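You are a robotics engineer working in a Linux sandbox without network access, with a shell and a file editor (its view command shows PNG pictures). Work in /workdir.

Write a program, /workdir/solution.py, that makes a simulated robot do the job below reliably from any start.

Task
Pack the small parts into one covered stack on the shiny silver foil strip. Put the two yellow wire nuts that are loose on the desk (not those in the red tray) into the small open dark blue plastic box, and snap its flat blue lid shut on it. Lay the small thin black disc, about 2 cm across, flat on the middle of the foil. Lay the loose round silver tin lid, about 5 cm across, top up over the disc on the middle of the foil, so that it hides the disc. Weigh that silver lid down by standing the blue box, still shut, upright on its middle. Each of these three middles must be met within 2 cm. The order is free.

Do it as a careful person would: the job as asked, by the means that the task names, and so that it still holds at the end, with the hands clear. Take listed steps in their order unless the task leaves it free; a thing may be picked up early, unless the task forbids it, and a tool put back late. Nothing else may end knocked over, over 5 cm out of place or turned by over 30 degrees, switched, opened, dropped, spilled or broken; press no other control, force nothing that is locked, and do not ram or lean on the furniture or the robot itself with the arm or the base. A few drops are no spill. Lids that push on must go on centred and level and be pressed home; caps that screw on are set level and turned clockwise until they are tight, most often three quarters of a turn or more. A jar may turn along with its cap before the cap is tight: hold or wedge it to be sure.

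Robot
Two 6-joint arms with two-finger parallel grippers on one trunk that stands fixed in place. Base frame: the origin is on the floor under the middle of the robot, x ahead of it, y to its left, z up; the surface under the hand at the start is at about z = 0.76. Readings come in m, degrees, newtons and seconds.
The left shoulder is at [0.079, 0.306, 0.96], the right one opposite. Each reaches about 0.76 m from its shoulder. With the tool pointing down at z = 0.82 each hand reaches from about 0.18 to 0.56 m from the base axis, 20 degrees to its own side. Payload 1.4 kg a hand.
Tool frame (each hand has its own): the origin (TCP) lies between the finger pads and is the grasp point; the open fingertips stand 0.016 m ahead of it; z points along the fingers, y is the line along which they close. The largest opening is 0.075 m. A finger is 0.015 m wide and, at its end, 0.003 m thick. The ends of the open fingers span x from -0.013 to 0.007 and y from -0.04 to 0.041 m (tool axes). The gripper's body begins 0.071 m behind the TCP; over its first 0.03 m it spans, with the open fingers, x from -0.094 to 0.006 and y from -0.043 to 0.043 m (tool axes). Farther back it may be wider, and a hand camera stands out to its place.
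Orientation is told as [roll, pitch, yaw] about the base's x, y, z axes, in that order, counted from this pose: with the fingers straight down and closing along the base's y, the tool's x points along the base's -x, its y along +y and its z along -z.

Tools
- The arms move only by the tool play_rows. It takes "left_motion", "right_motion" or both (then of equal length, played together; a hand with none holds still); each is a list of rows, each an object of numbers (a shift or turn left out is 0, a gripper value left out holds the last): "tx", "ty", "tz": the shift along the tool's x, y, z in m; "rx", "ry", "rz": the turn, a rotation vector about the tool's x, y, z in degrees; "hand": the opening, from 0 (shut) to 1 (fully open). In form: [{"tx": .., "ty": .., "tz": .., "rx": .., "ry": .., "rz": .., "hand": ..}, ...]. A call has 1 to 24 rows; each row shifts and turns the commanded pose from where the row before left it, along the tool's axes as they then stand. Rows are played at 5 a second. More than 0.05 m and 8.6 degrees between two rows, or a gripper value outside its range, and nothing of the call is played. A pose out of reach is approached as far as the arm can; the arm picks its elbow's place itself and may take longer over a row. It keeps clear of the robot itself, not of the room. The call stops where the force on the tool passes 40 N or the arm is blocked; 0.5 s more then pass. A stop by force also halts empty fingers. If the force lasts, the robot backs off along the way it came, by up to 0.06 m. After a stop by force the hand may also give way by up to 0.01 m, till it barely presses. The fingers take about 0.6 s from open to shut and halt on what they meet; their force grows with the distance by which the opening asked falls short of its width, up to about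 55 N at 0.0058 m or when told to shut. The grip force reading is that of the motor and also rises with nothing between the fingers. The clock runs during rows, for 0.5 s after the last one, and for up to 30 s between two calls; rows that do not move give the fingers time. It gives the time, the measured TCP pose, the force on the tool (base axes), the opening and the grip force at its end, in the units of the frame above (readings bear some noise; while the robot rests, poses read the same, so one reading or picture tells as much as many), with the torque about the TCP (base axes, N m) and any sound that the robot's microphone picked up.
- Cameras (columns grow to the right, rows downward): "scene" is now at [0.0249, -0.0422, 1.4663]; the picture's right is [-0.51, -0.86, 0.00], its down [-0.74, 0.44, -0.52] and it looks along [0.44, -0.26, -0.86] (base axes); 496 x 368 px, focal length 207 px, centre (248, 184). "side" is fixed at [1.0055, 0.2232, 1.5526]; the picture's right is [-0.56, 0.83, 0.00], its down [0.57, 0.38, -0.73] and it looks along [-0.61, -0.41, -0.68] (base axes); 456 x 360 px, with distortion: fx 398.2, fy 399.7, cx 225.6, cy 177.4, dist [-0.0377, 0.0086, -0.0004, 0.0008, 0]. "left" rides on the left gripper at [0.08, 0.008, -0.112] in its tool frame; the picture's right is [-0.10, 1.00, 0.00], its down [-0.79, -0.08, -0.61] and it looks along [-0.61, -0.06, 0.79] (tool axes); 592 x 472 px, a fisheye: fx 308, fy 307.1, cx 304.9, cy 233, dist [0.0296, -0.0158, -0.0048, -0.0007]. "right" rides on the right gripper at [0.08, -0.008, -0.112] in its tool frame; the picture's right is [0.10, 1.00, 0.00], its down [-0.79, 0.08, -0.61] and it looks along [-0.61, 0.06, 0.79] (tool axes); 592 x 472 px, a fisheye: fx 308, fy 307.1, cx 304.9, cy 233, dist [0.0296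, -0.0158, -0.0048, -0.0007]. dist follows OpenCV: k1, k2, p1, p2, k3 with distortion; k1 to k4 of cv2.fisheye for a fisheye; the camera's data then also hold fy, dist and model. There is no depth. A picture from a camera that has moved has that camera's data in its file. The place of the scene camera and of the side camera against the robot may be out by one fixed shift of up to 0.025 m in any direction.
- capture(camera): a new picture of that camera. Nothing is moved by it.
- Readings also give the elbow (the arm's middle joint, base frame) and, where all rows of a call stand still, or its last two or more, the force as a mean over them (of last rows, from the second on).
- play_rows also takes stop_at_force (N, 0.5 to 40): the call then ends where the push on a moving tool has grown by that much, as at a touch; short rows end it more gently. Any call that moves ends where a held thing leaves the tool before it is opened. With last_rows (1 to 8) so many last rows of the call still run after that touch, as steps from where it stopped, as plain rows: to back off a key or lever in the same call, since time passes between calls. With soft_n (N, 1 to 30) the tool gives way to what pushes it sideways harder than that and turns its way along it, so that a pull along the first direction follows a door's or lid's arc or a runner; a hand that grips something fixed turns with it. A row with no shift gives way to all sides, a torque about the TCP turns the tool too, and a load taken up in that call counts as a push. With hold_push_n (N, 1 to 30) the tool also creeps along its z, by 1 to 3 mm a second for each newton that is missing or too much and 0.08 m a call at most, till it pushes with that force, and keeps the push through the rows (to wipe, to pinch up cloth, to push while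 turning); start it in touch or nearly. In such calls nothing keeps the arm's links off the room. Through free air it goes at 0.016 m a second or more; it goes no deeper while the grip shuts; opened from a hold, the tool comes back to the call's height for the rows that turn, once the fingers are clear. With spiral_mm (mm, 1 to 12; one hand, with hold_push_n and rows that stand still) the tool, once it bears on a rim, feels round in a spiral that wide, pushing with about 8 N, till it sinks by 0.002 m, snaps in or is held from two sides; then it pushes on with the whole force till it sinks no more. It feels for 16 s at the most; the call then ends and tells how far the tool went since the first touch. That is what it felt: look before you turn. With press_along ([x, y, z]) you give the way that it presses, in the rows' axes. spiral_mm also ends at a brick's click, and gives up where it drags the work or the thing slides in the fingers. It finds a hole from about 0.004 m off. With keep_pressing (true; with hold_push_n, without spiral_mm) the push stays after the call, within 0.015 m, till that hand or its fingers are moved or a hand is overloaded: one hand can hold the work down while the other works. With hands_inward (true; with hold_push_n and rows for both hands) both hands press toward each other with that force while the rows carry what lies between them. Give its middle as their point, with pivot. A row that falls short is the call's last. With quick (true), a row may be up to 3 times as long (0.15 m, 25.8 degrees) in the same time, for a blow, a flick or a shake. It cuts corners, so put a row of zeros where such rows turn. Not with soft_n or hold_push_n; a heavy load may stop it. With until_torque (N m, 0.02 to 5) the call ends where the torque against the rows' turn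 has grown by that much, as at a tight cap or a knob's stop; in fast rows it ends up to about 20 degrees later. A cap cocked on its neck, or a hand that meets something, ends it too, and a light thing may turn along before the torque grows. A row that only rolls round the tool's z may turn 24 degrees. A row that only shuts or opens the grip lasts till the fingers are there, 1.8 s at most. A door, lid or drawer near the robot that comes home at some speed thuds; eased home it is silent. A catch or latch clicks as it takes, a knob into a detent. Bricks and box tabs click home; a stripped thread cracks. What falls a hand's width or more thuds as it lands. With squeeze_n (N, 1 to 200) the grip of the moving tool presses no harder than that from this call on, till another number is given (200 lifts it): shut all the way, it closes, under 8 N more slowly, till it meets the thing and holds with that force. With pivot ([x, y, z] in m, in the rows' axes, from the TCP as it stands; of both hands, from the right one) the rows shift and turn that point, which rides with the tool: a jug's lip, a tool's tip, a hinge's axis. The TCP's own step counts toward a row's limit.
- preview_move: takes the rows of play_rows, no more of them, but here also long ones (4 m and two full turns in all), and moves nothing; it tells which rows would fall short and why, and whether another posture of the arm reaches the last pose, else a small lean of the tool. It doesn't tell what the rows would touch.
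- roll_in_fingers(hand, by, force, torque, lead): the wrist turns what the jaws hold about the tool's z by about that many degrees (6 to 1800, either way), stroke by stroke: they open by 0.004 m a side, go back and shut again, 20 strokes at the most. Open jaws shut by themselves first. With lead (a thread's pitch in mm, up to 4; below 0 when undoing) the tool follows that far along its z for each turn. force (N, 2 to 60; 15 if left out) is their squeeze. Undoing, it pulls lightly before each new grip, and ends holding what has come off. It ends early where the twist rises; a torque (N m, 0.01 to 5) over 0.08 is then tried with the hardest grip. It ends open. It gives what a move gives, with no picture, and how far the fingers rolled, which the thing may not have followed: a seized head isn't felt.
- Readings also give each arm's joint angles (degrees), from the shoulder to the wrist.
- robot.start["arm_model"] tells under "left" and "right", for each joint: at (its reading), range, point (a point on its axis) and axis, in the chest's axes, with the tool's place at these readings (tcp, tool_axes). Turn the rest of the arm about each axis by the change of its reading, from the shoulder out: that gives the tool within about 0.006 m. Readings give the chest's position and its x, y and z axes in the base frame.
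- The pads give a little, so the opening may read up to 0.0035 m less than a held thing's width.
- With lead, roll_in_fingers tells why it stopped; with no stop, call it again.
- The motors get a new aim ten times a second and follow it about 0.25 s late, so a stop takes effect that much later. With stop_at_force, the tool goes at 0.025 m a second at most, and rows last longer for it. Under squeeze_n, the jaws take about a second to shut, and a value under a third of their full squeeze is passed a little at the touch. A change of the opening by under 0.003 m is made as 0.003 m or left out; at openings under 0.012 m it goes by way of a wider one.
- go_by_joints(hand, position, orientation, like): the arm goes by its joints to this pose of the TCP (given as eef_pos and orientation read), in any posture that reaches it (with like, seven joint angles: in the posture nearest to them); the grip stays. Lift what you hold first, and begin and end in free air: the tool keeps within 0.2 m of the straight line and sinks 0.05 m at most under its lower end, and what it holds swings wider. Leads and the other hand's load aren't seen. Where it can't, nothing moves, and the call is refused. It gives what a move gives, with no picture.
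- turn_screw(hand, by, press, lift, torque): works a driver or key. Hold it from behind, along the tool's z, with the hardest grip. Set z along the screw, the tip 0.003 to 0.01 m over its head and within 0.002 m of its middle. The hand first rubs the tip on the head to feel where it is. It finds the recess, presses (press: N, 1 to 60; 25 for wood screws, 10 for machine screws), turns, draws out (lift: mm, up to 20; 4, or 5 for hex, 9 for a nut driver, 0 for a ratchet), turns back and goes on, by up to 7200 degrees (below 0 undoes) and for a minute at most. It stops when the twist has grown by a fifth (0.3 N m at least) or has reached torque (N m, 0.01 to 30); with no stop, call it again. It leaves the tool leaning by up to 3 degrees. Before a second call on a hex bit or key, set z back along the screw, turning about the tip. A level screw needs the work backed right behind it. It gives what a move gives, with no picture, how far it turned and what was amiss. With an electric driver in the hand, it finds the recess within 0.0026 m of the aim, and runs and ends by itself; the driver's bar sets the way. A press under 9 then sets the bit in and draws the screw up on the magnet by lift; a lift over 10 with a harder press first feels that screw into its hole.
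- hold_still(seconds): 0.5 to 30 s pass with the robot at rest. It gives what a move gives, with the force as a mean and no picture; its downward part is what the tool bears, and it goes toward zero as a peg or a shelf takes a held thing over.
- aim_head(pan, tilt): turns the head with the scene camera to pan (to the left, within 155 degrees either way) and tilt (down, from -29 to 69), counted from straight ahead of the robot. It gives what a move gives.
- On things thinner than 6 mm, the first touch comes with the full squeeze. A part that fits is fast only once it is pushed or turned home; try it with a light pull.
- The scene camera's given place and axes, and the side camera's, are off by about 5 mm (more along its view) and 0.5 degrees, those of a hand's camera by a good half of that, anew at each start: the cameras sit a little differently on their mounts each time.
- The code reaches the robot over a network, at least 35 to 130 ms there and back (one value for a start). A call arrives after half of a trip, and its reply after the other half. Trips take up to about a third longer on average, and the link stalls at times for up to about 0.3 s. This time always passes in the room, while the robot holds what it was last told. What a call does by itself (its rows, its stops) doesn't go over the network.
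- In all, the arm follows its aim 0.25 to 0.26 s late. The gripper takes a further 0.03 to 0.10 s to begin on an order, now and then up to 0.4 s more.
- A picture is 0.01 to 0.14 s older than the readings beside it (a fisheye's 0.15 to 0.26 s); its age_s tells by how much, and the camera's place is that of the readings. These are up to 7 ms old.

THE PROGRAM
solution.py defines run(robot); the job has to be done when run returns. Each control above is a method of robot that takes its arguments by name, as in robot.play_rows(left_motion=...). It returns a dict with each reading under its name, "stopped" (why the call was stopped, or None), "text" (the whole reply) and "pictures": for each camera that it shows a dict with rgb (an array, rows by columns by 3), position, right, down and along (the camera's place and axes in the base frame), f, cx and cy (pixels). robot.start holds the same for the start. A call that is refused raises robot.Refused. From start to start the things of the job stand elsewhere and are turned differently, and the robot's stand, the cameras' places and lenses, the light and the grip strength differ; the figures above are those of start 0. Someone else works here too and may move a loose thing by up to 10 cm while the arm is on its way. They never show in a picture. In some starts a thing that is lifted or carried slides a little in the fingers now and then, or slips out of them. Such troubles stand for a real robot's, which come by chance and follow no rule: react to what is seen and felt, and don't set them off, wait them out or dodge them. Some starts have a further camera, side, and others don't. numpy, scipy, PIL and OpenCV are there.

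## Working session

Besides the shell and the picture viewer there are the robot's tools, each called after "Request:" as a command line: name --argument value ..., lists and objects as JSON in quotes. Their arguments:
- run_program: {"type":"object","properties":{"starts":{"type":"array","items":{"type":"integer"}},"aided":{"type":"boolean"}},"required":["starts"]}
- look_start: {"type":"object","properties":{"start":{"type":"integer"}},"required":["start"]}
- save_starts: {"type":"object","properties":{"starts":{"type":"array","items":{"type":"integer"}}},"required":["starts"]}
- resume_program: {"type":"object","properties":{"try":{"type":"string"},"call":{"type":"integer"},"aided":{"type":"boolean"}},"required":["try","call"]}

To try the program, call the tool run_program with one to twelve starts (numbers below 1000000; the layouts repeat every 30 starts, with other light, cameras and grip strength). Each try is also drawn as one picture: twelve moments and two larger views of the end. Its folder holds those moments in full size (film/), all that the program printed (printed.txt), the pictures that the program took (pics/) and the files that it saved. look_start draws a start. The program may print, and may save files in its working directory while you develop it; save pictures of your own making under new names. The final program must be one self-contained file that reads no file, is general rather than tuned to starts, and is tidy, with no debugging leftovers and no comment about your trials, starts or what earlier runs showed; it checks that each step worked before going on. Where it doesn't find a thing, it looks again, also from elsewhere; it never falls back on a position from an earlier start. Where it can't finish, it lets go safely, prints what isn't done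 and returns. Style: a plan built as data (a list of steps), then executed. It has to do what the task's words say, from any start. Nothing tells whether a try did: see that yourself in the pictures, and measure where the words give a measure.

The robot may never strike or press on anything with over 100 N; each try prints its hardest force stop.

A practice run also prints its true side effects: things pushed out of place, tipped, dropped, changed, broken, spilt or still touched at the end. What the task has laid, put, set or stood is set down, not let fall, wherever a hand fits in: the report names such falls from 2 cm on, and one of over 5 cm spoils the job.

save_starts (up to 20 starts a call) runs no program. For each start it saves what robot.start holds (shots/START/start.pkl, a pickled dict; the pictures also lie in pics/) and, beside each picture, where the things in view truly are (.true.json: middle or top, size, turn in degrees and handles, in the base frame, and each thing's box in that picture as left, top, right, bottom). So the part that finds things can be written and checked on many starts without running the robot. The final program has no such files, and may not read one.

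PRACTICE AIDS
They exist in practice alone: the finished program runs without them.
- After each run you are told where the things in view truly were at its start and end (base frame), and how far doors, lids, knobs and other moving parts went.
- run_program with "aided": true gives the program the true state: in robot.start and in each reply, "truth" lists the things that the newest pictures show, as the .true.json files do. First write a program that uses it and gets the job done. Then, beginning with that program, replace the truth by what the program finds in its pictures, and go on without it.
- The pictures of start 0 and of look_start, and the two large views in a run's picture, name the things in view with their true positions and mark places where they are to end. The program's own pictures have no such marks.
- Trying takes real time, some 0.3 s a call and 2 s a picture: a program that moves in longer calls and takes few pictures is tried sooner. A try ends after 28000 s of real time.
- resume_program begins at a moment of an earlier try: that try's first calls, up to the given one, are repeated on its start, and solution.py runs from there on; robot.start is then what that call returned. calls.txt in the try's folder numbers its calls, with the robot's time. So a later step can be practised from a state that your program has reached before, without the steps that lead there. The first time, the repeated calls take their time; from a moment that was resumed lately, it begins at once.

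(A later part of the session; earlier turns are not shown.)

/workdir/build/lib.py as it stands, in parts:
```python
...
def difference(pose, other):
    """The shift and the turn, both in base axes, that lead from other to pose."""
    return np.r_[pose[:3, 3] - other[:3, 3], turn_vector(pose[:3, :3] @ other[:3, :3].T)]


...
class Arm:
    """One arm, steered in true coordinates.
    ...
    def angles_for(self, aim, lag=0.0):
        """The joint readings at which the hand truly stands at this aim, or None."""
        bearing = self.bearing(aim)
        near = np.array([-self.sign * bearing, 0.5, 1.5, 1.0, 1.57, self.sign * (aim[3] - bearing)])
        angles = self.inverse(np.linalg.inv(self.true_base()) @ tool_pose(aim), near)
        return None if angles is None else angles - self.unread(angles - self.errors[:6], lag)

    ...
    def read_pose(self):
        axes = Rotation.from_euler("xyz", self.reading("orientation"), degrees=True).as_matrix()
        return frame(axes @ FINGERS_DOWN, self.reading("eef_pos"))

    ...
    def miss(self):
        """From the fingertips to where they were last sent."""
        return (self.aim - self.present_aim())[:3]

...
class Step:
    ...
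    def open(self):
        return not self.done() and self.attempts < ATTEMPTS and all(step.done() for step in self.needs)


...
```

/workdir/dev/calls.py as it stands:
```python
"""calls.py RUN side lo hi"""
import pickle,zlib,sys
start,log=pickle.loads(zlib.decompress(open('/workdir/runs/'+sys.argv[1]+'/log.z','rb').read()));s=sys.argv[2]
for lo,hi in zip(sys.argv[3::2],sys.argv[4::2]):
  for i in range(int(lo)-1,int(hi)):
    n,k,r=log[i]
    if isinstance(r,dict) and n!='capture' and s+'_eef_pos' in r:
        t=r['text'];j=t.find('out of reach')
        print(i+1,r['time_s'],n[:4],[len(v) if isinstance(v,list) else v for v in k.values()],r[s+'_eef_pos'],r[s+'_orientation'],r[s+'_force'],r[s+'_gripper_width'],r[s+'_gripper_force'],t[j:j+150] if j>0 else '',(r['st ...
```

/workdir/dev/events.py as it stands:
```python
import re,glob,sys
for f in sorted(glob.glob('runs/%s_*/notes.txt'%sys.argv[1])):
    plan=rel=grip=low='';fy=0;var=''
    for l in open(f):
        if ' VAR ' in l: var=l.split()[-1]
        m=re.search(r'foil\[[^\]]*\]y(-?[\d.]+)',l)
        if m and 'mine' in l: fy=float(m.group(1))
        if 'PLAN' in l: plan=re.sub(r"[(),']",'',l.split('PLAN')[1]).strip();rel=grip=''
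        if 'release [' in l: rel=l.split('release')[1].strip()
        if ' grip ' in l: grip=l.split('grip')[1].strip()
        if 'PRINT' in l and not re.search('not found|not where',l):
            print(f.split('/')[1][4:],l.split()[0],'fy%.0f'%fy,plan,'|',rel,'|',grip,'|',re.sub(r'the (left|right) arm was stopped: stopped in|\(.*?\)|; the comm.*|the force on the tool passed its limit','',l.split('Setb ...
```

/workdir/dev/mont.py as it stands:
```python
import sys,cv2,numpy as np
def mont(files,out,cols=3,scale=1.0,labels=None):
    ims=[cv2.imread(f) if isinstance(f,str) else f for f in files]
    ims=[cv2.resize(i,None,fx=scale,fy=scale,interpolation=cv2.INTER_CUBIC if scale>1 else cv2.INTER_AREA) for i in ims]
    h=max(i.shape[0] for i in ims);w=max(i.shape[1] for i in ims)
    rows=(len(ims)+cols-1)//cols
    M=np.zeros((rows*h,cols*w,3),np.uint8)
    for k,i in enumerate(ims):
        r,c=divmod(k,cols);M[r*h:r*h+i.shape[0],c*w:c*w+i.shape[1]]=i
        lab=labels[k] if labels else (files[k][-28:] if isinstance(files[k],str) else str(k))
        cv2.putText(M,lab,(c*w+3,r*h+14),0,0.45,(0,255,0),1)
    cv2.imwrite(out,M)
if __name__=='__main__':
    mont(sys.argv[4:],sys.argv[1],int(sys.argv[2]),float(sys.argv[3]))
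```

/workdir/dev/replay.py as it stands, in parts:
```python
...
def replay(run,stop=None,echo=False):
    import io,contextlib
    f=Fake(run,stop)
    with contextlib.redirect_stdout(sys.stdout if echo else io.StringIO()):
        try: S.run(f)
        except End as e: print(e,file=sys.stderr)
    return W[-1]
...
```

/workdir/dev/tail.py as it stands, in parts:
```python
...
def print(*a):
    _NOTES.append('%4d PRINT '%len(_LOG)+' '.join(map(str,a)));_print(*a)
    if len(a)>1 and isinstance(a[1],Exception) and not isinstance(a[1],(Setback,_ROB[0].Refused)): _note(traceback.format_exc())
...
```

Request:
run_program --starts '[0,29,13,5,8]' --aided true

```text
start 0: the program ran to its end; ended at 1325 s after 846 calls; force stops 0; side effects: none; picture: runs/038_start0/film.png
truly, at the start (base frame, m): yellow wire nut middle [0.392, 0.072, 0.769], turned -41.0 degrees; blue pill box middle [0.376, -0.158, 0.781], turned -135.0 degrees; yellow wire nut middle [0.291, -0.127, 0.769], turned -74.0 degrees; lens cap middle [0.326, -0.078, 0.763], turned -115.0 degrees; antistatic bag middle [0.208, -0.123, 0.767], its own corners [[0.245, -0.056, 0.761], [0.144, -0.163, 0.76], [0.171, -0.188, 0.771], [0.271, -0.083, 0.774]], 100% lying open; wide screw tin lid middle [0.29, -0.021, 0.765], turned -135.0 degrees; blue pill box lid middle [0.24, -0.212, 0.763], turned -135.0 degrees; extension cord middle [0.314, -0.408, 0.766]; screw bag middle [0.413, -0.287, 0.765], its own corners [[0.37, -0.264, 0.765], [0.389, -0.33, 0.764], [0.453, -0.31, 0.765], [0.434, -0.246, 0.766]], 100% lying open; mounting screw middle [0.41, -0.3, 0.762], turned -27.0 degrees; mounting screw middle [0.413, -0.29, 0.763], turned -32.0 degrees; mounting screw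 middle [0.417, -0.28, 0.763], turned -39.0 degrees; long screwdriver middle [0.427, -0.385, 0.771], turned 22.0 degrees; clamp strap middle [0.467, -0.313, 0.785], slid to 0.0001 (shut 0.002, open 0.0); white dimmer knob middle [0.508, -0.259, 0.814], turned to -0.0 degrees (shut 0.0, open 300.0); wire stripper middle [0.421, -0.422, 0.765], turned 23.0 degrees
truly, at the end (base frame, m): yellow wire nut middle [0.392, 0.072, 0.769], turned -41.0 degrees; blue pill box middle [0.376, -0.158, 0.781], turned -135.0 degrees; yellow wire nut middle [0.291, -0.127, 0.769], turned -74.0 degrees; lens cap middle [0.204, -0.116, 0.765], turned 6.0 degrees; antistatic bag middle [0.203, -0.125, 0.764], its own corners [[0.241, -0.058, 0.766], [0.136, -0.161, 0.764], [0.164, -0.188, 0.767], [0.268, -0.087, 0.767]], 100% lying open; wide screw tin lid middle [0.316, 0.004, 0.765], turned 129.0 degrees; extension cord middle [0.314, -0.408, 0.766]; long screwdriver middle [0.427, -0.385, 0.771], turned 22.0 degrees; extension cord middle [0.189, -0.476, 0.764]; wire stripper middle [0.421, -0.422, 0.765], turned 23.0 degrees; wire stripper handle middle [0.408, -0.449, 0.765], turned to 0.0 degrees (shut 0.0, open 18.0); spinner wheel middle [0.408, -0.501, 0.767], turned to -0.0 degrees (shut 0.0, open 360.0); fidget spinner middle [0.408, -0.501, 0.767], turned -31.0 degrees; screw bag middle [0.413, -0.287, 0.765], its own corners [[0.37, -0.264, 0.765], [0.389, -0.33, 0.764], [0.453, -0.31, 0.765], [0.434, -0.246, 0.766]], 100% lying open; blue wire spool middle [0.407, -0.551, 0.78], turned -135.0 degrees; cord label card middle [0.361, -0.564, 0.76], its own corners [[0.361, -0.515, 0.76], [0.311, -0.558, 0.76], [0.36, -0.614, 0.76], [0.41, -0.57, 0.76]], 100% lying open
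truly, parts that move: clamp strap slides from 2 (shut) to 0 (open) mm: 0.1 at the start, 0.1 to 0.1 on the way, 0.1 at the end; white dimmer knob turns from 0 (shut) to 300 (open) degrees: -0 at the start, -0 to -0 on the way, -0 at the end; wire stripper handle turns from 0 (shut) to 18 (open) degrees: 0 at the start, 0 to 0 on the way, 0 at the end; spinner wheel turns from 0 (shut) to 360 (open) degrees: -0 at the start, -0 to -0 on the way, -0 at the end; second plate screw turns from 1080 (shut) to 0 (open) degrees: 1080 at the start, 1080 to 1080 on the way, 1080 at the end; first plate screw turns from 1080 (shut) to 0 (open) degrees: 1080 at the start, 1080 to 1080 on the way, 1080 at the end; near clamp screw turns from 720 (shut) to 0 (open) degrees: 0 at the start, 0 to 0 on the way, 0 at the end; far clamp screw turns from 720 (shut) to 0 (open) degrees: 0 at the start, 0 to 0 on the way, 0 at the end

start 29: the program ran to its end; ended at 1292 s after 867 calls; force stops 1, the hardest at 40 N; side effects: none; picture: runs/038_start29/film.png
truly, at the start (base frame, m): yellow wire nut middle [0.571, 0.047, 0.769], turned -92.0 degrees; blue pill box middle [0.31, -0.078, 0.781], turned -135.0 degrees; yellow wire nut middle [0.452, 0.011, 0.769], turned -127.0 degrees; lens cap middle [0.323, -0.158, 0.763], turned -40.0 degrees; antistatic bag middle [0.208, -0.123, 0.767], its own corners [[0.245, -0.056, 0.761], [0.144, -0.163, 0.76], [0.171, -0.188, 0.771], [0.271, -0.083, 0.774]], 100% lying open; wide screw tin lid middle [0.29, -0.021, 0.765], turned -135.0 degrees; blue pill box lid middle [0.24, -0.212, 0.763], turned -135.0 degrees; screw bag middle [0.413, -0.287, 0.765], its own corners [[0.37, -0.264, 0.765], [0.389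, -0.33, 0.764], [0.453, -0.31, 0.765], [0.434, -0.246, 0.766]], 100% lying open; extension cord middle [0.314, -0.408, 0.766]; long screwdriver middle [0.427, -0.385, 0.771], turned 22.0 degrees; clamp strap middle [0.467, -0.313, 0.785], slid to 0.0001 (shut 0.002, open 0.0); white dimmer knob middle [0.508, -0.259, 0.814], turned to -0.0 degrees (shut 0.0, open 300.0); white dimmer middle [0.508, -0.259, 0.793], turned -127.0 degrees; wire stripper middle [0.421, -0.422, 0.765], turned 23.0 degrees; white metal box middle [0.503, -0.265, 0.78], turned -127.0 degrees; wire stripper handle middle [0.408, -0.449, 0.765], turned to 0.0 degrees (shut 0.0, open 18.0)
truly, at the end (base frame, m): yellow wire nut middle [0.571, 0.047, 0.769], turned -92.0 degrees; blue pill box middle [0.312, -0.08, 0.781], turned -131.0 degrees; yellow wire nut middle [0.452, 0.011, 0.769], turned -127.0 degrees; lens cap middle [0.201, -0.12, 0.765], turned 163.0 degrees; antistatic bag middle [0.205, -0.117, 0.764], its own corners [[0.244, -0.058, 0.771], [0.142, -0.151, 0.767], [0.171, -0.177, 0.767], [0.267, -0.089, 0.767]], 100% lying open; wide screw tin lid middle [0.317, 0.025, 0.765], turned 97.0 degrees; extension cord middle [0.314, -0.408, 0.766]; long screwdriver middle [0.427, -0.385, 0.771], turned 22.0 degrees; extension cord middle [0.189, -0.476, 0.764]; wire stripper middle [0.421, -0.422, 0.765], turned 23.0 degrees; wire stripper handle middle [0.408, -0.449, 0.765], turned to 0.0 degrees (shut 0.0, open 18.0); screw bag middle [0.413, -0.287, 0.765], its own corners [[0.37, -0.264, 0.765], [0.389, -0.33, 0.764], [0.453, -0.31, 0.765], [0.434, -0.246, 0.766]], 100% lying open; spinner wheel middle [0.408, -0.501, 0.767], turned to -0.0 degrees (shut 0.0, open 360.0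); fidget spinner middle [0.408, -0.501, 0.767], turned -31.0 degrees; blue pill box lid middle [0.24, -0.212, 0.763], turned -135.0 degrees; clamp strap middle [0.467, -0.313, 0.785], slid to 0.0001 (shut 0.002, open 0.0)
truly, parts that move: clamp strap slides from 2 (shut) to 0 (open) mm: 0.1 at the start, 0.1 to 0.1 on the way, 0.1 at the end; white dimmer knob turns from 0 (shut) to 300 (open) degrees: -0 at the start, -0 to -0 on the way, -0 at the end; wire stripper handle turns from 0 (shut) to 18 (open) degrees: 0 at the start, 0 to 0 on the way, 0 at the end; spinner wheel turns from 0 (shut) to 360 (open) degrees: -0 at the start, -0 to -0 on the way, -0 at the end; second plate screw turns from 1080 (shut) to 0 (open) degrees: 1080 at the start, 1080 to 1080 on the way, 1080 at the end; first plate screw turns from 1080 (shut) to 0 (open) degrees: 1080 at the start, 1080 to 1080 on the way, 1080 at the end; near clamp screw turns from 720 (shut) to 0 (open) degrees: 0 at the start, 0 to 0 on the way, 0 at the end; far clamp screw turns from 720 (shut) to 0 (open) degrees: 0 at the start, 0 to 0 on the way, 0 at the end

start 13: the program ran to its end; ended at 1328 s after 887 calls; force stops 1, the hardest at 40 N; side effects: none; picture: runs/038_start13/film.png
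truly, at the start (base frame, m): yellow wire nut middle [0.421, 0.11, 0.769], turned 53.0 degrees; blue pill box middle [0.317, -0.071, 0.781], turned -135.0 degrees; yellow wire nut middle [0.334, 0.004, 0.769], turned 61.0 degrees; lens cap middle [0.431, -0.003, 0.763], turned 141.0 degrees; antistatic bag middle [0.208, -0.123, 0.767], its own corners [[0.245, -0.056, 0.761], [0.144, -0.163, 0.76], [0.171, -0.188, 0.771], [0.271, -0.083, 0.774]], 100% lying open; wide screw tin lid middle [0.29, -0.021, 0.765], turned -135.0 degrees; screw bag middle [0.413, -0.287, 0.765], its own corners [[0.37, -0.264, 0.765], [0.389, -0.33, 0.764], [0.453, -0.31, 0.765], [0.434, -0.246, 0.766]], 100% lying open; mounting screw middle [0.413, -0.29, 0.763], turned -32.0 degrees; mounting screw middle [0.417, -0.28, 0.763], turned -39.0 degrees; blue pill box lid middle [0.24, -0.212, 0.763], turned -135.0 degrees; white dimmer knob middle [0.508, -0.259, 0.814], turned to -0.0 degrees (shut 0.0, open 300.0); clamp strap middle [0.467, -0.313, 0.785], slid to 0.0001 (shut 0.002, open 0.0); long screwdriver middle [0.428, -0.385, 0.771], turned 22.0 degrees; white dimmer middle [0.508, -0.259, 0.793], turned -127.0 degrees; extension cord middle [0.314, -0.408, 0.766]; white metal box middle [0.503, -0.265, 0.78], turned -127.0 degrees
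truly, at the end (base frame, m): yellow wire nut middle [0.421, 0.11, 0.769], turned 53.0 degrees; blue pill box middle [0.317, -0.071, 0.781], turned -135.0 degrees; yellow wire nut middle [0.334, 0.004, 0.769], turned 61.0 degrees; lens cap middle [0.19, -0.146, 0.764], turned 42.0 degrees; antistatic bag middle [0.203, -0.138, 0.764], its own corners [[0.253, -0.097, 0.768], [0.136, -0.144, 0.763], [0.153, -0.179, 0.765], [0.266, -0.134, 0.766]], 94% lying open; wide screw tin lid middle [0.272, 0.035, 0.765], turned 73.0 degrees; extension cord middle [0.314, -0.408, 0.766]; extension cord middle [0.189, -0.476, 0.764]; long screwdriver middle [0.428, -0.385, 0.771], turned 22.0 degrees; wire stripper middle [0.421, -0.422, 0.765], turned 23.0 degrees; wire stripper handle middle [0.408, -0.449, 0.765], turned to 0.0 degrees (shut 0.0, open 18.0); spinner wheel middle [0.408, -0.501, 0.767], turned to -0.0 degrees (shut 0.0, open 360.0); fidget spinner middle [0.408, -0.501, 0.767], turned -31.0 degrees; extension cord socket middle [0.176, -0.591, 0.772], turned -25.0 degrees; blue wire spool middle [0.407, -0.551, 0.78], turned -135.0 degrees; cord label card middle [0.361, -0.564, 0.76], its own corners [[0.361, -0.515, 0.76], [0.312, -0.558, 0.76], [0.36, -0.614, 0.76], [0.41, -0.57, 0.76]], 100% lying open
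truly, parts that move: white dimmer knob turns from 0 (shut) to 300 (open) degrees: -0 at the start, -0 to -0 on the way, -0 at the end; clamp strap slides from 2 (shut) to 0 (open) mm: 0.1 at the start, 0.1 to 0.1 on the way, 0.1 at the end; wire stripper handle turns from 0 (shut) to 18 (open) degrees: 0 at the start, 0 to 0 on the way, 0 at the end; spinner wheel turns from 0 (shut) to 360 (open) degrees: -0 at the start, -0 to -0 on the way, -0 at the end; second plate screw turns from 1080 (shut) to 0 (open) degrees: 1080 at the start, 1080 to 1080 on the way, 1080 at the end; first plate screw turns from 1080 (shut) to 0 (open) degrees: 1080 at the start, 1080 to 1080 on the way, 1080 at the end; near clamp screw turns from 720 (shut) to 0 (open) degrees: 0 at the start, 0 to 0 on the way, 0 at the end; far clamp screw turns from 720 (shut) to 0 (open) degrees: 0 at the start, 0 to 0 on the way, 0 at the end

start 5: the program ran to its end; ended at 1453 s after 930 calls; force stops 0; side effects: none; picture: runs/038_start5/film.png
truly, at the start (base frame, m): yellow wire nut middle [0.523, 0.009, 0.769], turned -131.0 degrees; blue pill box middle [0.343, -0.1, 0.781], turned -135.0 degrees; yellow wire nut middle [0.33, -0.05, 0.769], turned -65.0 degrees; lens cap middle [0.393, -0.048, 0.763], turned 52.0 degrees; antistatic bag middle [0.208, -0.123, 0.767], its own corners [[0.245, -0.056, 0.761], [0.144, -0.163, 0.76], [0.171, -0.188, 0.771], [0.271, -0.083, 0.774]], 100% lying open; wide screw tin lid middle [0.29, -0.021, 0.765], turned -135.0 degrees; screw bag middle [0.413, -0.287, 0.765], its own corners [[0.37, -0.264, 0.765], [0.389, -0.33, 0.764], [0.453, -0.31, 0.765], [0.434, -0.246, 0.766]], 100% lying open; mounting screw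 middle [0.417, -0.28, 0.763], turned -39.0 degrees; clamp strap middle [0.467, -0.313, 0.785], slid to 0.0001 (shut 0.002, open 0.0); white dimmer knob middle [0.508, -0.259, 0.814], turned to -0.0 degrees (shut 0.0, open 300.0); long screwdriver middle [0.427, -0.385, 0.771], turned 22.0 degrees; extension cord middle [0.314, -0.408, 0.766]; blue pill box lid middle [0.24, -0.212, 0.763], turned -135.0 degrees; white dimmer middle [0.508, -0.259, 0.793], turned -127.0 degrees; wire stripper middle [0.421, -0.422, 0.765], turned 23.0 degrees; white metal box middle [0.503, -0.265, 0.78], turned -127.0 degrees
truly, at the end (base frame, m): yellow wire nut middle [0.523, 0.009, 0.769], turned -131.0 degrees; blue pill box middle [0.343, -0.1, 0.781], turned -135.0 degrees; yellow wire nut middle [0.33, -0.05, 0.769], turned -65.0 degrees; lens cap middle [0.225, -0.133, 0.763], turned 100.0 degrees; antistatic bag middle [0.21, -0.12, 0.766], its own corners [[0.237, -0.051, 0.773], [0.152, -0.165, 0.776], [0.183, -0.188, 0.767], [0.267, -0.075, 0.764]], 99% lying open; wide screw tin lid middle [0.316, 0.016, 0.765], turned -110.0 degrees; extension cord middle [0.314, -0.408, 0.766]; long screwdriver middle [0.427, -0.385, 0.771], turned 22.0 degrees; extension cord middle [0.189, -0.476, 0.764]; wire stripper middle [0.421, -0.422, 0.765], turned 23.0 degrees; wire stripper handle middle [0.408, -0.449, 0.765], turned to 0.0 degrees (shut 0.0, open 18.0); spinner wheel middle [0.408, -0.501, 0.767], turned to -0.0 degrees (shut 0.0, open 360.0); fidget spinner middle [0.408, -0.501, 0.767], turned -31.0 degrees; blue wire spool middle [0.407, -0.551, 0.78], turned -135.0 degrees; cord label card middle [0.361, -0.564, 0.76], its own corners [[0.361, -0.515, 0.76],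 [0.311, -0.558, 0.76], [0.36, -0.614, 0.76], [0.41, -0.57, 0.76]], 100% lying open; screw bag middle [0.413, -0.287, 0.765], its own corners [[0.37, -0.264, 0.765], [0.389, -0.33, 0.764], [0.453, -0.31, 0.765], [0.434, -0.246, 0.766]], 100% lying open
truly, parts that move: clamp strap slides from 2 (shut) to 0 (open) mm: 0.1 at the start, 0.1 to 0.1 on the way, 0.1 at the end; white dimmer knob turns from 0 (shut) to 300 (open) degrees: -0 at the start, -0 to -0 on the way, -0 at the end; wire stripper handle turns from 0 (shut) to 18 (open) degrees: 0 at the start, 0 to 0 on the way, 0 at the end; spinner wheel turns from 0 (shut) to 360 (open) degrees: -0 at the start, -0 to -0 on the way, -0 at the end; second plate screw turns from 1080 (shut) to 0 (open) degrees: 1080 at the start, 1080 to 1080 on the way, 1080 at the end; first plate screw turns from 1080 (shut) to 0 (open) degrees: 1080 at the start, 1080 to 1080 on the way, 1080 at the end; near clamp screw turns from 720 (shut) to 0 (open) degrees: 0 at the start, 0 to 0 on the way, 0 at the end; far clamp screw turns from 720 (shut) to 0 (open) degrees: 0 at the start, 0 to 0 on the way, 0 at the end

start 8: the program ran to its end; ended at 1379 s after 935 calls; force stops 2, the hardest at 40 N; side effects: wide screw tin lid was let fall 2 cm into its place; picture: runs/038_start8/film.png
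truly, at the start (base frame, m): yellow wire nut middle [0.381, -0.057, 0.769], turned -165.0 degrees; blue pill box middle [0.328, -0.161, 0.781], turned -135.0 degrees; yellow wire nut middle [0.32, -0.098, 0.769], turned -132.0 degrees; lens cap middle [0.357, 0.124, 0.763], turned 65.0 degrees; antistatic bag middle [0.208, -0.123, 0.767], its own corners [[0.245, -0.056, 0.761], [0.144, -0.163, 0.76], [0.171, -0.188, 0.771], [0.271, -0.083, 0.774]], 100% lying open; wide screw tin lid middle [0.29, -0.021, 0.765], turned -135.0 degrees; blue pill box lid middle [0.24, -0.212, 0.763], turned -135.0 degrees; screw bag middle [0.413, -0.287, 0.765], its own corners [[0.37, -0.264, 0.765], [0.389, -0.33, 0.764], [0.453, -0.31, 0.765], [0.434, -0.246, 0.766]], 100% lying open; mounting screw middle [0.413, -0.29, 0.763], turned -32.0 degrees; mounting screw middle [0.41, -0.299, 0.762], turned -27.0 degrees; mounting screw middle [0.417, -0.28, 0.763], turned -39.0 degrees; extension cord middle [0.314, -0.408, 0.766]; clamp strap middle [0.467, -0.313, 0.785], slid to 0.0001 (shut 0.002, open 0.0); white dimmer knob middle [0.508, -0.259, 0.814], turned to -0.0 degrees (shut 0.0, open 300.0); long screwdriver middle [0.428, -0.385, 0.771], turned 22.0 degrees; far clamp screw middle [0.477, -0.319, 0.787], turned to 0.0 degrees (shut 720.0, open 0.0)
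truly, at the end (base frame, m): yellow wire nut middle [0.381, -0.057, 0.769], turned -165.0 degrees; blue pill box middle [0.328, -0.161, 0.781], turned -135.0 degrees; yellow wire nut middle [0.32, -0.098, 0.769], turned -132.0 degrees; lens cap middle [0.208, -0.128, 0.765], turned -14.0 degrees; antistatic bag middle [0.208, -0.133, 0.763], its own corners [[0.245, -0.066, 0.76], [0.141, -0.17, 0.762], [0.169, -0.197, 0.767], [0.273, -0.094, 0.763]], 100% lying open; wide screw tin lid middle [0.217, -0.069, 0.765], turned -67.0 degrees; extension cord middle [0.314, -0.408, 0.766]; long screwdriver middle [0.428, -0.385, 0.771], turned 22.0 degrees; extension cord middle [0.189, -0.476, 0.764]; wire stripper middle [0.421, -0.422, 0.765], turned 23.0 degrees; wire stripper handle middle [0.408, -0.449, 0.765], turned to 0.0 degrees (shut 0.0, open 18.0); spinner wheel middle [0.408, -0.501, 0.767], turned to -0.0 degrees (shut 0.0, open 360.0); mounting screw middle [0.41, -0.299, 0.762], turned -27.0 degrees; screw bag middle [0.413, -0.287, 0.765], its own corners [[0.37, -0.264, 0.765], [0.389, -0.33, 0.764], [0.453, -0.31, 0.765], [0.434, -0.246, 0.766]], 100% lying open; mounting screw middle [0.413, -0.29, 0.763], turned -32.0 degrees; mounting screw middle [0.417, -0.28, 0.763], turned -39.0 degrees
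truly, parts that move: clamp strap slides from 2 (shut) to 0 (open) mm: 0.1 at the start, 0.1 to 0.1 on the way, 0.1 at the end; white dimmer knob turns from 0 (shut) to 300 (open) degrees: -0 at the start, -0 to -0 on the way, -0 at the end; far clamp screw turns from 720 (shut) to 0 (open) degrees: 0 at the start, 0 to 0 on the way, 0 at the end; wire stripper handle turns from 0 (shut) to 18 (open) degrees: 0 at the start, 0 to 0 on the way, 0 at the end; spinner wheel turns from 0 (shut) to 360 (open) degrees: -0 at the start, -0 to -0 on the way, -0 at the end; second plate screw turns from 1080 (shut) to 0 (open) degrees: 1080 at the start, 1080 to 1080 on the way, 1080 at the end; first plate screw turns from 1080 (shut) to 0 (open) degrees: 1080 at the start, 1080 to 1080 on the way, 1080 at the end; near clamp screw turns from 720 (shut) to 0 (open) degrees: 0 at the start, 0 to 0 on the way, 0 at the end
```

```bash
cd /workdir; python3 dev/events.py 038 | cut -c1-190; grep "!! play" runs/038_*/notes.txt | cut -c6-95; cat dev/tinstat.py | tail -12; for r in "034 035" 037 038; do python3 dev/tinstat.py $r | grep -v "^03" | head -4; done; tail -22 runs/038_start8/notes.txt | grep -v mine | sed -E 's/(wire nut|pill box| box lid)\[[^ ]* [^ ]* [^ ]*//g' | cut -c1-170
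```

```text
start0 743 fy46 tin lid Over right [319 1 763][120 -24] 0.051 2.0 |  |  | the tin lid has moved
start13 870 fy22 tin lid OnDesk right [199 -135 762][0 0] 0.051 6.3 |  | 0 -> 0.0502 | row 4 :  at 40 N
start29 376 fy45 tin lid Over right [319 19 763][135 -24] 0.051 2.1 |  |  | the tin lid has moved
start29 757 fy44 tin lid OnDesk right [205 -139 762][15 0] 0.051 6.2 |  |  | the hand has met something on its way down
start29 764 fy40 tin lid OnDesk right [205 -138 762][-15 0] 0.051 6.4 |  |  | the tin lid has moved
start5 415 fy50 tin lid Over right [319 21 761][45 0] 0.051 0.0 |  |  | the tin lid has moved
start5 695 fy55 tin lid Over right [318 20 761][45 0] 0.051 0.0 |  |  | the tin lid has moved
start5 881 fy52 tin lid OnDesk left [219 -117 762][-30 0] 0.051 4.9 |  |  | the hand has met something on its way down
start8 131 fy44 tin lid OnDesk right [206 -131 762][15 0] 0.051 6.2 |  | 0 -> 0.0493 | row 3 :  at 40 N
start8 546 fy43 tin lid Over right [323 16 763][120 -24] 0.051 2.0 |  |  | the hand has met something on its way down
start8 557 fy43 tin lid Over right [322 18 763][120 -24] 0.051 2.0 |  |  | the hand has met something on its way down
start8 730 fy46 tin lid Over right [325 22 763][120 -24] 0.051 2.0 |  |  | the tin lid has moved
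start8 796 fy47 tin lid Over right [325 19 763][120 -24] 0.051 2.0 |  |  | the hand has met something on its way down
start8 840 fy47 tin lid OnDesk right [201 -135 762][0 0] 0.051 6.3 | [338 -2 759][45 -0] 4.8 | 0 -> 0.049 | row 7 : the held thing left the tool
038_start13/notes.txt: 870 !! play_rows stopped in row 4 (right hand): the force on the to
038_start29/notes.txt: 127 !! play_rows stopped in row 1 (right hand): the force on the to
038_start8/notes.txt: 131 !! play_rows stopped in row 3 (right hand): the force on the too
038_start8/notes.txt: 836 !! play_rows stopped in row 1 (right hand): the force on the too
038_start8/notes.txt: 840 !! play_rows stopped in row 7 (right hand): the held thing left 
        if mode and re.search(r'grip 0\.059 ',l): wait=True
        if ' truth ' in l:
            if wait:
                d0,d1,t1,f0,f1=tr(last,'cap'),tr(l,'cap'),tr(l,'tin lid'),tr(last,'bag'),tr(l,'bag')
                if all(x is not None for x in (d0,d1,t1,f0,f1)):
                    a=(rel[3]+90-fy+90)%180-90
                    u=np.array([np.cos(np.radians(fy)),np.sin(np.radians(fy))]);R=np.array([u,[-u[1],u[0]]])
                    rows.append((f.split('/')[1]+' %d %s'%(var*1000,l.split()[0]),a,rel[4],R@(d1-d0)[:2],R@(t1[:2]-rel[:2]),R@(f1-f0)[:2],np.linalg.norm((d1-f1)[:2]),np.linalg.norm((t1-f1)[:2]),d0[4],d0[2],re.search(r'err \[([^\]]*)\]',low).group(1)))
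                wait=False;mode=None
            last=l
np.set_printoptions(precision=0,suppress=True)
for r in sorted(rows,key=lambda r:(r[0].split()[1],round(abs(r[1])/20))): print(r[0].ljust(19),'ang %4.0f lean %3.0f'%r[1:3],'disc',str(r[3]).ljust(12),'tin',str(r[4]).ljust(10),'foil',str(r[5]).ljust(10),'off %4.1f %4.1f tilt %.0f z %.0f'%r[6:10],r[10])
 917 look left [330 120 890][50 0] slack [-0.4 -0.3 0.1] [-0.07 0.04 -0.04] first:0.99
 917      truth    lens cap[208 -128 765]y-14.0t7 atic bag[208 -133 763]yNonetNone  tin lid[217 -69 765]y-67.0t0
 920 look left [460 100 920][-10 28] slack [0.0 -0.0 0.4] [-0.04 -0.04 -0.02] first:0.96
 920      truth    lens cap[208 -128 765]y-14.0t7 atic bag[208 -133 763]yNonetNone  tin lid[217 -69 765]y-67.0t0
 923 look left [290 180 880][-0 -20] slack [0.1 -0.1 0.1] [-0.02 -0.01 0.04] box:0.91 disc:0.97 first:0.98 second:0.96 foil:0.83
 923      truth    lens cap[208 -128 765]y-14.0t7 atic bag[208 -133 763]yNonetNone  tin lid[217 -69 765]y-67.0t0
 926 look left [330 300 900][-80 0] slack [0.0 -0.1 -0.3] [-0.01 0.04 -0.00] 
 926      truth    lens cap[208 -128 765]y-14.0t7 atic bag[208 -133 763]yNonetNone  tin lid[217 -69 765]y-67.0t0
 929 look left [300 360 930][20 0] slack [-0.3 -0.1 0.1] [-0.01 0.06 -0.05] 
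 929      truth    lens cap[208 -128 765]y-14.0t7 atic bag[208 -133 763]yNonetNone  tin lid[217 -69 765]y-67.0t0
 929 search tin lid 22 False False
 929 stock [('blue box', '[324 -169]'), ('blue lid', '[235 -219]'), ('tin lid', False), ('black disc', '[204 -135]'), ('first wire nut', '[379 -66]'), ('second wire nut',
 929 PLAN tin lid OnDesk None
 933 look left [228 -135 820][-36 0] slack [0.3 -0.2 -0.4] [-0.04 0.01 0.06] lid:0.93 disc:0.94 first:0.97 foil:0.79
 933      truth    lens cap[208 -128 765]y-14.0t7 atic bag[208 -133 763]yNonetNone  tin lid[217 -69 765]y-67.0t0 
 935 real 2236 cpu 122
```

```bash
cd /workdir; cat dev/replay.py | head -30; grep -n "search tin\|PRINT" runs/038_start8/notes.txt | cut -c1-120 | tail -8; cd dev; python3 calls.py 038_start8 right 542 547 554 558
```

```text
"""Replay a recorded try offline with the present solution.py"""
import sys,pickle,zlib,numpy as np
sys.path.insert(0,'/workdir');sys.path.insert(0,'/workdir/dev')
import solution as S
from mont import mont
np.set_printoptions(precision=4,suppress=True,linewidth=200)
class Refused(Exception): pass
class End(BaseException): pass
class Fake:
    Refused=Refused
    def __init__(s,run,stop=None,echo=True):
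        s.start,s.log=pickle.loads(zlib.decompress(open(run+'/log.z','rb').read()));s.i=0;s.echo=echo;s.stop=stop or len(s.log)
    def __getattr__(s,n):
        def g(**k):
            if s.i>=s.stop: raise End('end of log')
            m,kk,out=s.log[s.i]
            if m!=n: raise End(f'diverged at {s.i}: {n} for {m}')
            s.i+=1
            if isinstance(out,tuple): raise Refused(out[1])
            return out
        return g
W=[];VIEWS=[];S._CAP=1e9
_i=S.Worker.__init__
def init(s,*a): _i(s,*a);W.append(s)
S.Worker.__init__=init
def replay(run,stop=None,echo=False):
    import io,contextlib
    f=Fake(run,stop)
    with contextlib.redirect_stdout(sys.stdout if echo else io.StringIO()):
        try: S.run(f)
376: 608 PRINT Setback: the black disc is not where it was
455: 730 PRINT Setback: the tin lid has moved
495: 796 PRINT Setback: the hand has met something on its way down
523: 840 PRINT Setback: the right arm was stopped: stopped in row 7 (right hand): the held thing left the tool; the comm
534: 853 search tin lid 3 False False
538: 856 search tin lid 4 False False
542: 859 search tin lid 5 False False
610: 929 search tin lid 22 False False
542 805.6 play [2] [0.3222, 0.0278, 0.8334] [2.3, 19.8, 120.0] [3.6, 4.4, -1.6] 0.0706 0.0   
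543 807.6 play [7] [0.32, 0.0295, 0.7798] [1.5, 19.3, 119.9] [-2.1, -5.1, 2.0] 0.0706 0.2   
544 808.6 play [2] [0.3199, 0.0306, 0.7803] [1.3, 19.4, 119.8] [0.0, -2.3, -0.1] 0.0706 0.0   
545 809.6 play [2] [0.3197, 0.0314, 0.7801] [1.2, 19.3, 119.9] [0.5, 1.0, -0.4] 0.0706 0.2   
546 810.6 play [2] [0.3188, 0.0319, 0.7801] [1.2, 19.3, 119.9] [1.7, 1.1, -0.1] 0.0706 0.0   
547 812.5 play [6] [0.3184, 0.0305, 0.8335] [1.2, 19.4, 119.9] [-0.2, -1.4, -2.0] 0.0706 0.0   
554 819.7 play [7] [0.3171, 0.0345, 0.7824] [0.7, 18.7, 119.8] [-0.7, -3.7, 2.3] 0.0706 0.0   
555 820.7 play [2] [0.3169, 0.0342, 0.7807] [0.4, 18.9, 119.7] [0.2, -0.4, 0.8] 0.0706 0.0   
556 821.7 play [2] [0.3168, 0.034, 0.7799] [0.4, 18.9, 119.7] [0.5, 0.4, 1.1] 0.0706 0.1   
557 822.7 play [2] [0.3168, 0.034, 0.7798] [0.4, 18.9, 119.7] [0.5, 0.1, 2.1] 0.0706 0.1   
558 824.5 play [6] [0.3169, 0.0307, 0.8345] [0.8, 19.3, 119.7] [0.6, 0.7, -2.3] 0.0706 0.2   
```

```bash
cd /workdir; sed -n '/^ 53[0-9] PLAN/,/^ 546/p' runs/038_start8/notes.txt | grep -v mine | sed -E 's/(wire nut|pill box| box lid)\[[^ ]* [^ ]* [^ ]*//g' | cut -c1-170; cd dev; python3 - <<'EOF'
import pickle,zlib
start,log=pickle.loads(zlib.decompress(open('/workdir/runs/038_start8/log.z','rb').read()))
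for i in range(541,547):
    n,k,r=log[i];print(i+1,r['right_joint angles'],r['right_moment'],[[round(v*(1000 if a[0]=='t' else 1),1) for a,v in row.items()] for row in k['right_motion']][-2:], r['text'].split('stops so far')[-1][:200].replace('\n',' '))
EOF
grep -h "\[120 -24\]" /workdir/runs/0[23]*/notes.txt | grep -c PLAN
```

```text
 537 PLAN tin lid Over ('right', '[323 16 763][120 -24]', 0.051, 2.0)
 541 look right [323 16 822][120 -24] slack [-0.0 0.0 0.2] [-0.02 0.00 0.07] lid:0.99 disc:0.98 first:0.92 second:0.94 foil:0.91
 541      truth    lens cap[207 -131 765]y-45.0t4 atic bag[208 -132 764]yNonetNone  tin lid[324 24 765]y-118.0t0 
 546 PRINT Setback: the hand has met something on its way down
542 [62.2, 56.8, 0.0, 60.2, 75.9, 105.3, -55.6] [0.01, 0.05, 0.03] [[-2.3, 0.9, -0.9, 0.1, -0.0, 0.6], [0.0, 0.0, 0.0, -0.0, -0.0, 0.0]] : 1, the hardest at 40 N
543 [62.6, 60.6, 0.0, 65.4, 66.1, 105.3, -55.4] [-0.02, 0.01, 0.06] [[-1.8, -0.1, 4.7, -0.0, -0.0, -0.0], [-1.1, -0.0, 2.8, -0.0, -0.0, -0.0]] : 1, the hardest at 40 N
544 [62.7, 60.6, 0.0, 65.1, 66.2, 105.4, -55.3] [0.03, 0.05, 0.02] [[0.2, -2.7, -8.9, 1.1, -0.7, 0.4], [0.0, 0.0, 0.0, -0.0, 0.0, -0.0]] : 1, the hardest at 40 N
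545 [62.8, 60.6, 0.0, 65.2, 66.0, 105.4, -55.3] [0.02, -0.01, 0.04] [[-1.3, 0.6, -0.6, 0.0, -0.3, 0.0], [0.0, 0.0, 0.0, -0.0, 0.0, 0.0]] : 1, the hardest at 40 N
546 [62.9, 60.6, 0.0, 65.2, 66.0, 105.4, -55.2] [-0.02, 0.02, 0.04] [[-1.0, 0.5, -0.5, 0.1, -0.2, 0.0], [0.0, 0.0, 0.0, -0.0, 0.0, -0.0]] : 1, the hardest at 40 N
547 [62.9, 55.7, 0.0, 62.0, 74.2, 105.4, -55.2] [0.04, -0.01, 0.01] [[4.1, -0.0, -10.3, 0.0, 0.0, -0.0], [4.1, -0.0, -10.3, 0.0, 0.0, -0.0]] : 1, the hardest at 40 N
17
```

```bash
cd /workdir; cat > /tmp/r.py <<'EOF'
import sys;sys.path.insert(0,'/workdir/dev')
from replay import *
mv=S.Arm.move
def m2(a,*aims,**k):
    mv(a,*aims,**k)
    n=len(S._LOG)
    if 540<=n<=547 or n in (120,121,122,495,496):
        lag=a.lag()
        print(n,'miss',(a.miss()*1e3).round(1),'want-have',np.degrees(a.angles_for(a.aim,lag)-a.angles).round(2),'lag',np.degrees(lag).round(2),'drag',a.drag.round(1),'drift',np.degrees(a.drift).round(2),file=sys.stderr)
S.Arm.move=m2
replay('/workdir/runs/038_start8',548)
EOF
time python3 /tmp/r.py
```

```text
542 miss [-9.   1.7 -0.8] want-have [ 1.23 -2.02  3.75 -2.53  0.05  0.99] lag [-0.21 -3.8   5.2  -2.83  0.53 -0.32] drag [ 1. -1.  1. -1.  1.  1.] drift [-1.52 -1.3   1.29 -0.21  0.26 -1.47]
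543 miss [-7.8  0.3 -5.7] want-have [ 1.01 -0.37  2.2  -1.73  0.07  0.94] lag [-0.31 -1.08  3.77 -2.14  0.49 -0.25] drag [ 1.   1.   1.  -1.   0.7  1. ] drift [-1.4  -1.42  1.41 -0.33  0.28 -1.35]
544 miss [-7.8 -0.9 -6.2] want-have [ 0.88 -0.51  2.55 -1.89 -0.08  0.74] lag [-0.32 -2.51  4.23 -2.43  0.4  -0.33] drag [ 1.  -1.   1.  -1.   0.8  1. ] drift [-1.28 -1.54  1.53 -0.45  0.25 -1.23]
545 miss [-7.6 -1.7 -6. ] want-have [ 0.81 -0.48  2.5  -1.72 -0.06  0.82] lag [-0.27 -2.62  4.31 -2.37  0.19 -0.14] drag [ 1. -1.  1. -1. -0.  1.] drift [-1.16 -1.66  1.65 -0.57  0.24 -1.11]
546 miss [-6.8 -2.2 -6. ] want-have [ 0.68 -0.5   2.54 -1.77 -0.06  0.69] lag [-0.27 -2.76  4.47 -2.55  0.09 -0.15] drag [ 1.  -1.   1.  -1.  -0.4  1. ] drift [-1.04 -1.78  1.77 -0.69  0.22 -0.99]
547 miss [-5.6 -1.1 -0.8] want-have [ 0.56 -0.89  1.88 -0.82 -0.13  0.54] lag [-0.5  -3.27  3.37 -1.32  0.04 -0.5 ] drag [-0.2 -1.  -1.   1.  -0.3 -0.2] drift [-0.92 -1.9   1.89 -0.81  0.19 -0.87]
end of log

real	1m19.971s
user	1m30.656s
sys	0m0.703s
```

```bash
cd /workdir; cat > /tmp/r.py <<'EOF'
import sys;sys.path.insert(0,'/workdir/dev')
from replay import *
rs=S.Arm.rest
def m2(a,*aims,**k):
    rs(a,*aims,**k)
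    n=len(S._LOG)
    if a.side=='right' and n>80:
        d=S.difference(a.command,a.read_pose())
        print(n,'cmd-read',(d[:3]*1e3).round(1),np.degrees(d[3:]).round(1),'drift',np.degrees(a.drift).round(1),file=sys.stderr)
S.Arm.rest=m2
replay('/workdir/runs/038_start8',230)
EOF
python3 /tmp/r.py; cd dev; python3 calls.py 038_start8 right 129 136;  python3 - <<'EOF'
import pickle,zlib
start,log=pickle.loads(zlib.decompress(open('/workdir/runs/038_start8/log.z','rb').read()))
for i in range(130,136):
    n,k,r=log[i]
    if 'text' in r: print(i+1,n,r['text'].split('head pan')[-1][:400].replace('\n',' | '))
EOF
```

```text
129 195.7 play [7] [0.1966, -0.1199, 0.78] [4.5, 0.9, 15.6] [0.0, 0.1, 2.2] 0.0706 0.0   
130 197.9 play [1, 20] [0.1955, -0.121, 0.7785] [4.3, 1.2, 15.6] [0.9, 0.1, 0.5] 0.0493 17.3   
131 199.1 play [19] [0.1953, -0.1219, 0.7794] [4.2, 1.3, 15.8] [0.0, -0.8, -0.2] 0.0493 17.5  stopped in row 3 (ri 
132 203.9 play [21] [0.1979, -0.1238, 0.816] [3.7, 2.0, 15.6] [-0.6, 1.2, -3.5] 0.0493 17.4   
133 204.7 go_b ['right', 3, 3, 7] [0.1977, -0.1234, 0.8156] [3.7, 2.0, 15.6] [-0.2, -0.2, 0.1] 0.0493 17.3   
135 209.1 play [18] [0.3107, 0.0288, 0.79] [4.4, -0.7, 45.0] [-4.6, -3.7, 0.1] 0.0493 17.7   
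136 210.7 play [5] [0.3105, 0.0285, 0.7806] [4.7, -1.0, 45.3] [2.4, 2.4, 3.0] 0.0493 17.1   
131 play_rows , tilt: [-24.3, 56.8] | stops so far: 1, the hardest at 40 N | stopped in row 3 (right hand): the force on the tool passed its limit at 40 N (the readings are from after the stop); the commanded pose is now the measured one
132 play_rows , tilt: [-24.3, 56.8] | stops so far: 1, the hardest at 40 N
133 go_by_joints , tilt: [-24.3, 56.8] | stops so far: 1, the hardest at 40 N
134 preview_move every row is in reach
135 play_rows , tilt: [-24.3, 56.8] | stops so far: 1, the hardest at 40 N
136 play_rows , tilt: [-24.3, 56.8] | stops so far: 1, the hardest at 40 N102 cmd-read [-3.   1.2 -0.1] [-0.3  0.7 -0.4] drift [-0.1 -0.2  0.1  0.1 -0.1  0. ]
111 cmd-read [ 0.8 -0.3  3. ] [ 0.3 -0.5  0.6] drift [-0.1 -0.2  0.1  0.1 -0.  -0. ]
120 cmd-read [ 1.5 -0.9  3.1] [ 0.1 -0.4 -0.1] drift [-0.1 -0.2 -0.   0.2 -0.   0. ]
126 cmd-read [ 0.1 -0.7  1. ] [-0.  -0.3 -0.7] drift [-0.  -0.1 -0.   0.2 -0.   0.1]
143 cmd-read [ 0.9 -0.4  1.6] [ 0.6 -0.7 -0.7] drift [-0.   0.   0.2 -0.3 -0.1  0.1]
148 cmd-read [ 2.2  0.4 -0.6] [-0.3  0.2 -0. ] drift [ 0.   0.   0.  -0.1 -0.1  0.1]
151 cmd-read [-0.3  2.2  3.9] [ 0.6 -0.5  0.7] drift [ 0.1 -0.  -0.1 -0.1 -0.   0.1]
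154 cmd-read [-1.1 -2.3  0.2] [ 0.   0.1 -0.7] drift [-0.  -0.   0.  -0.1 -0.1  0.1]
160 cmd-read [-1.7 -0.5 -2.4] [ 0.1  0.9 -0.7] drift [-0.   0.   0.  -0.1 -0.2  0.1]
169 cmd-read [ 0.4 -2.7 -0.3] [-0.1  0.   0.2] drift [-0.1 -0.2 -0.   0.1 -0.1 -0.1]
179 cmd-read [ 2.2 -1.1  1. ] [-0.2 -0.2  0.3] drift [-0.2  0.  -0.2  0.3 -0.  -0.3]
186 cmd-read [1.3 1.2 6.3] [ 0.7 -0.7  0.8] drift [-0.2 -0.1 -0.1  0.2  0.  -0.3]
195 cmd-read [2.1 0.5 4. ] [ 0.8 -0.3 -0.7] drift [-0.2 -0.3  0.1 -0.1  0.  -0.2]
206 cmd-read [ 0.9 -2.8  2.3] [-0.1 -0.5  0. ] drift [-0.3 -0.3  0.2 -0.1  0.1 -0.3]
212 cmd-read [ 1.2 -4.1  1.8] [-0.1 -0.7 -0.7] drift [-0.3 -0.4  0.2 -0.   0.2 -0.2]
225 cmd-read [ 1.9 -3.2  1.8] [ 0.5 -0.7 -0.6] drift [-0.4 -0.5  0.3 -0.   0.1 -0.4]
230 cmd-read [ 2.1 -3.7  1.7] [-0.1  0.1 -0.2] drift [-0.5 -0.6  0.2  0.1  0.1 -0.4]
end of log
```

```bash
cd /workdir; cat > dev/cmdoff.py <<'EOF'
"""cmdoff.py RUN...: integrated command less read pose, in the tool's frame, smoothed over rests"""
import pickle,zlib,sys,glob,numpy as np
from scipy.spatial.transform import Rotation as R
def rd(r,s):
    T=np.eye(4);T[:3,:3]=R.from_euler('xyz',r[s+'_orientation'],degrees=True).as_matrix()@np.diag([-1,1,-1.]);T[:3,3]=r[s+'_eef_pos'];return T
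def track(run,s):
    start,log=pickle.loads(zlib.decompress(open(run+'/log.z','rb').read()));C=rd(start,s);out=[];prev=start
    for i,(n,k,r) in enumerate(log):
        if isinstance(r,tuple): continue
        if n=='play_rows' and s+'_motion' in k:
            for row in k[s+'_motion']:
                if 'tx' in row:
                    T=np.eye(4);T[:3,:3]=R.from_rotvec([row['rx'],row['ry'],row['rz']],degrees=True).as_matrix();T[:3,3]=row['tx'],row['ty'],row['tz'];C=C@T
            if r['stopped']: C=rd(r,s)
            P=rd(r,s);out.append((i+1,*(C[:3,3]-P[:3,3])*1e3,*R.from_matrix(C[:3,:3]@P[:3,:3].T).as_rotvec(degrees=True),len(k[s+'_motion']),*P[:3,3]*1e3))
        if n=='go_by_joints' and k['hand']==s: C=rd(prev,s)
        if s+'_eef_pos' in r: prev=r
    return np.array(out)
if __name__=='__main__':
  np.set_printoptions(precision=0,suppress=True,linewidth=220)
  for run in sorted(sum([glob.glob('runs/'+a+'*') for a in sys.argv[1:]],[])):
    a=track(run,'right');print(run[5:].ljust(12),*[np.median(p[:,1:4],0) for p in np.array_split(a,min(8,len(a)//25))])
EOF
python3 dev/cmdoff.py 036 037 038
```

```text
036_start63  [-0. -1. -0.] [-1.  1. -3.] [-0.  2. -2.]
036_start64  [-0. -0. -1.] [-1. -1. -3.] [ 0.  1. -2.]
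036_start65  [ 1. -0. -0.] [ 0. -0. -1.] [ 1.  0. -3.] [ 2.  0. -2.]
036_start66  [-1. -1. -0.]
036_start67  [ 0. -0.  0.] [-1.  0. -1.] [ 0.  1. -1.] [0. 1. 0.]
036_start68  [ 0. -1. -1.] [-1. -1. -2.] [ 1. -1.  0.]
036_start69  [-0. -1. -1.] [-0.  0. -1.]
036_start70  [ 0. -1. -2.] [-1. -1. -2.]
037_start0   [ 0. -0.  0.] [ 1.  1. -2.] [0. 1. 0.] [-0.  0. -2.] [-2. -1. -1.] [-1. -1. -2.] [-1. -0. -3.] [-1.  0. -3.]
037_start13  [ 0. -1.  1.] [ 1. -0. -0.] [ 0. -1. -2.] [1. 1. 1.] [-0.  0. -0.] [-1.  0. -2.] [-0. -0. -1.] [-2.  0. -1.]
037_start18  [-1.  0. -0.] [-0.  0. -2.]
037_start24  [-0. -0. -1.] [ 0. -0. -1.] [ 0. -2. -4.] [ 0. -2. -6.] [ 1. -3. -7.] [ 0. -3. -8.] [ 1. -4. -7.] [ 1. -2. -8.]
037_start25  [-1. -0. -1.] [-1. -0. -4.] [ 1.  2. -4.] [ 1.  2. -7.] [ 1.  3. -9.] [  0.   4. -10.] [  0.   4. -10.] [ -0.   5. -10.]
037_start29  [ 0. -0. -1.] [-0. -0. -0.] [0. 0. 0.] [ 0.  0. -3.] [ 1.  0. -4.] [-0.  1. -5.] [-1.  2. -7.] [ 0.  1. -5.]
038_start0   [-1.  0. -0.] [-1.  1. -1.] [-2.  1. -2.] [-2.  1. -2.] [-2.  2. -1.] [-2.  4. -4.] [-2.  4. -5.] [-1.  4. -7.]
038_start13  [ 0. -0.  1.] [ 1.  1. -1.] [ 1.  1. -1.] [ 1.  1. -2.] [ 0.  2. -1.] [-0.  2. -1.] [0. 3. 0.] [-1.  2.  0.]
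038_start29  [ 1. -0. -0.] [-0. -0. -0.] [-1.  1. -1.] [-3.  1.  2.] [-4. -0.  3.] [-5.  0.  2.] [-6.  1.  3.] [-6.  1.  5.]
038_start5   [-0.  1. -1.] [-1.  1. -3.] [-0.  3. -0.] [-1.  2.  1.] [-0.  2.  1.] [ 2.  3. -1.] [ 2.  5. -2.] [ 2.  4. -4.]
038_start8   [ 0. -1.  1.] [ 1. -3.  2.] [ 1. -4.  2.] [ 2. -7.  1.] [-0. -8.  2.] [ 1. -9.  2.] [  2. -11.   3.] [ 1. -9.  3.]
```

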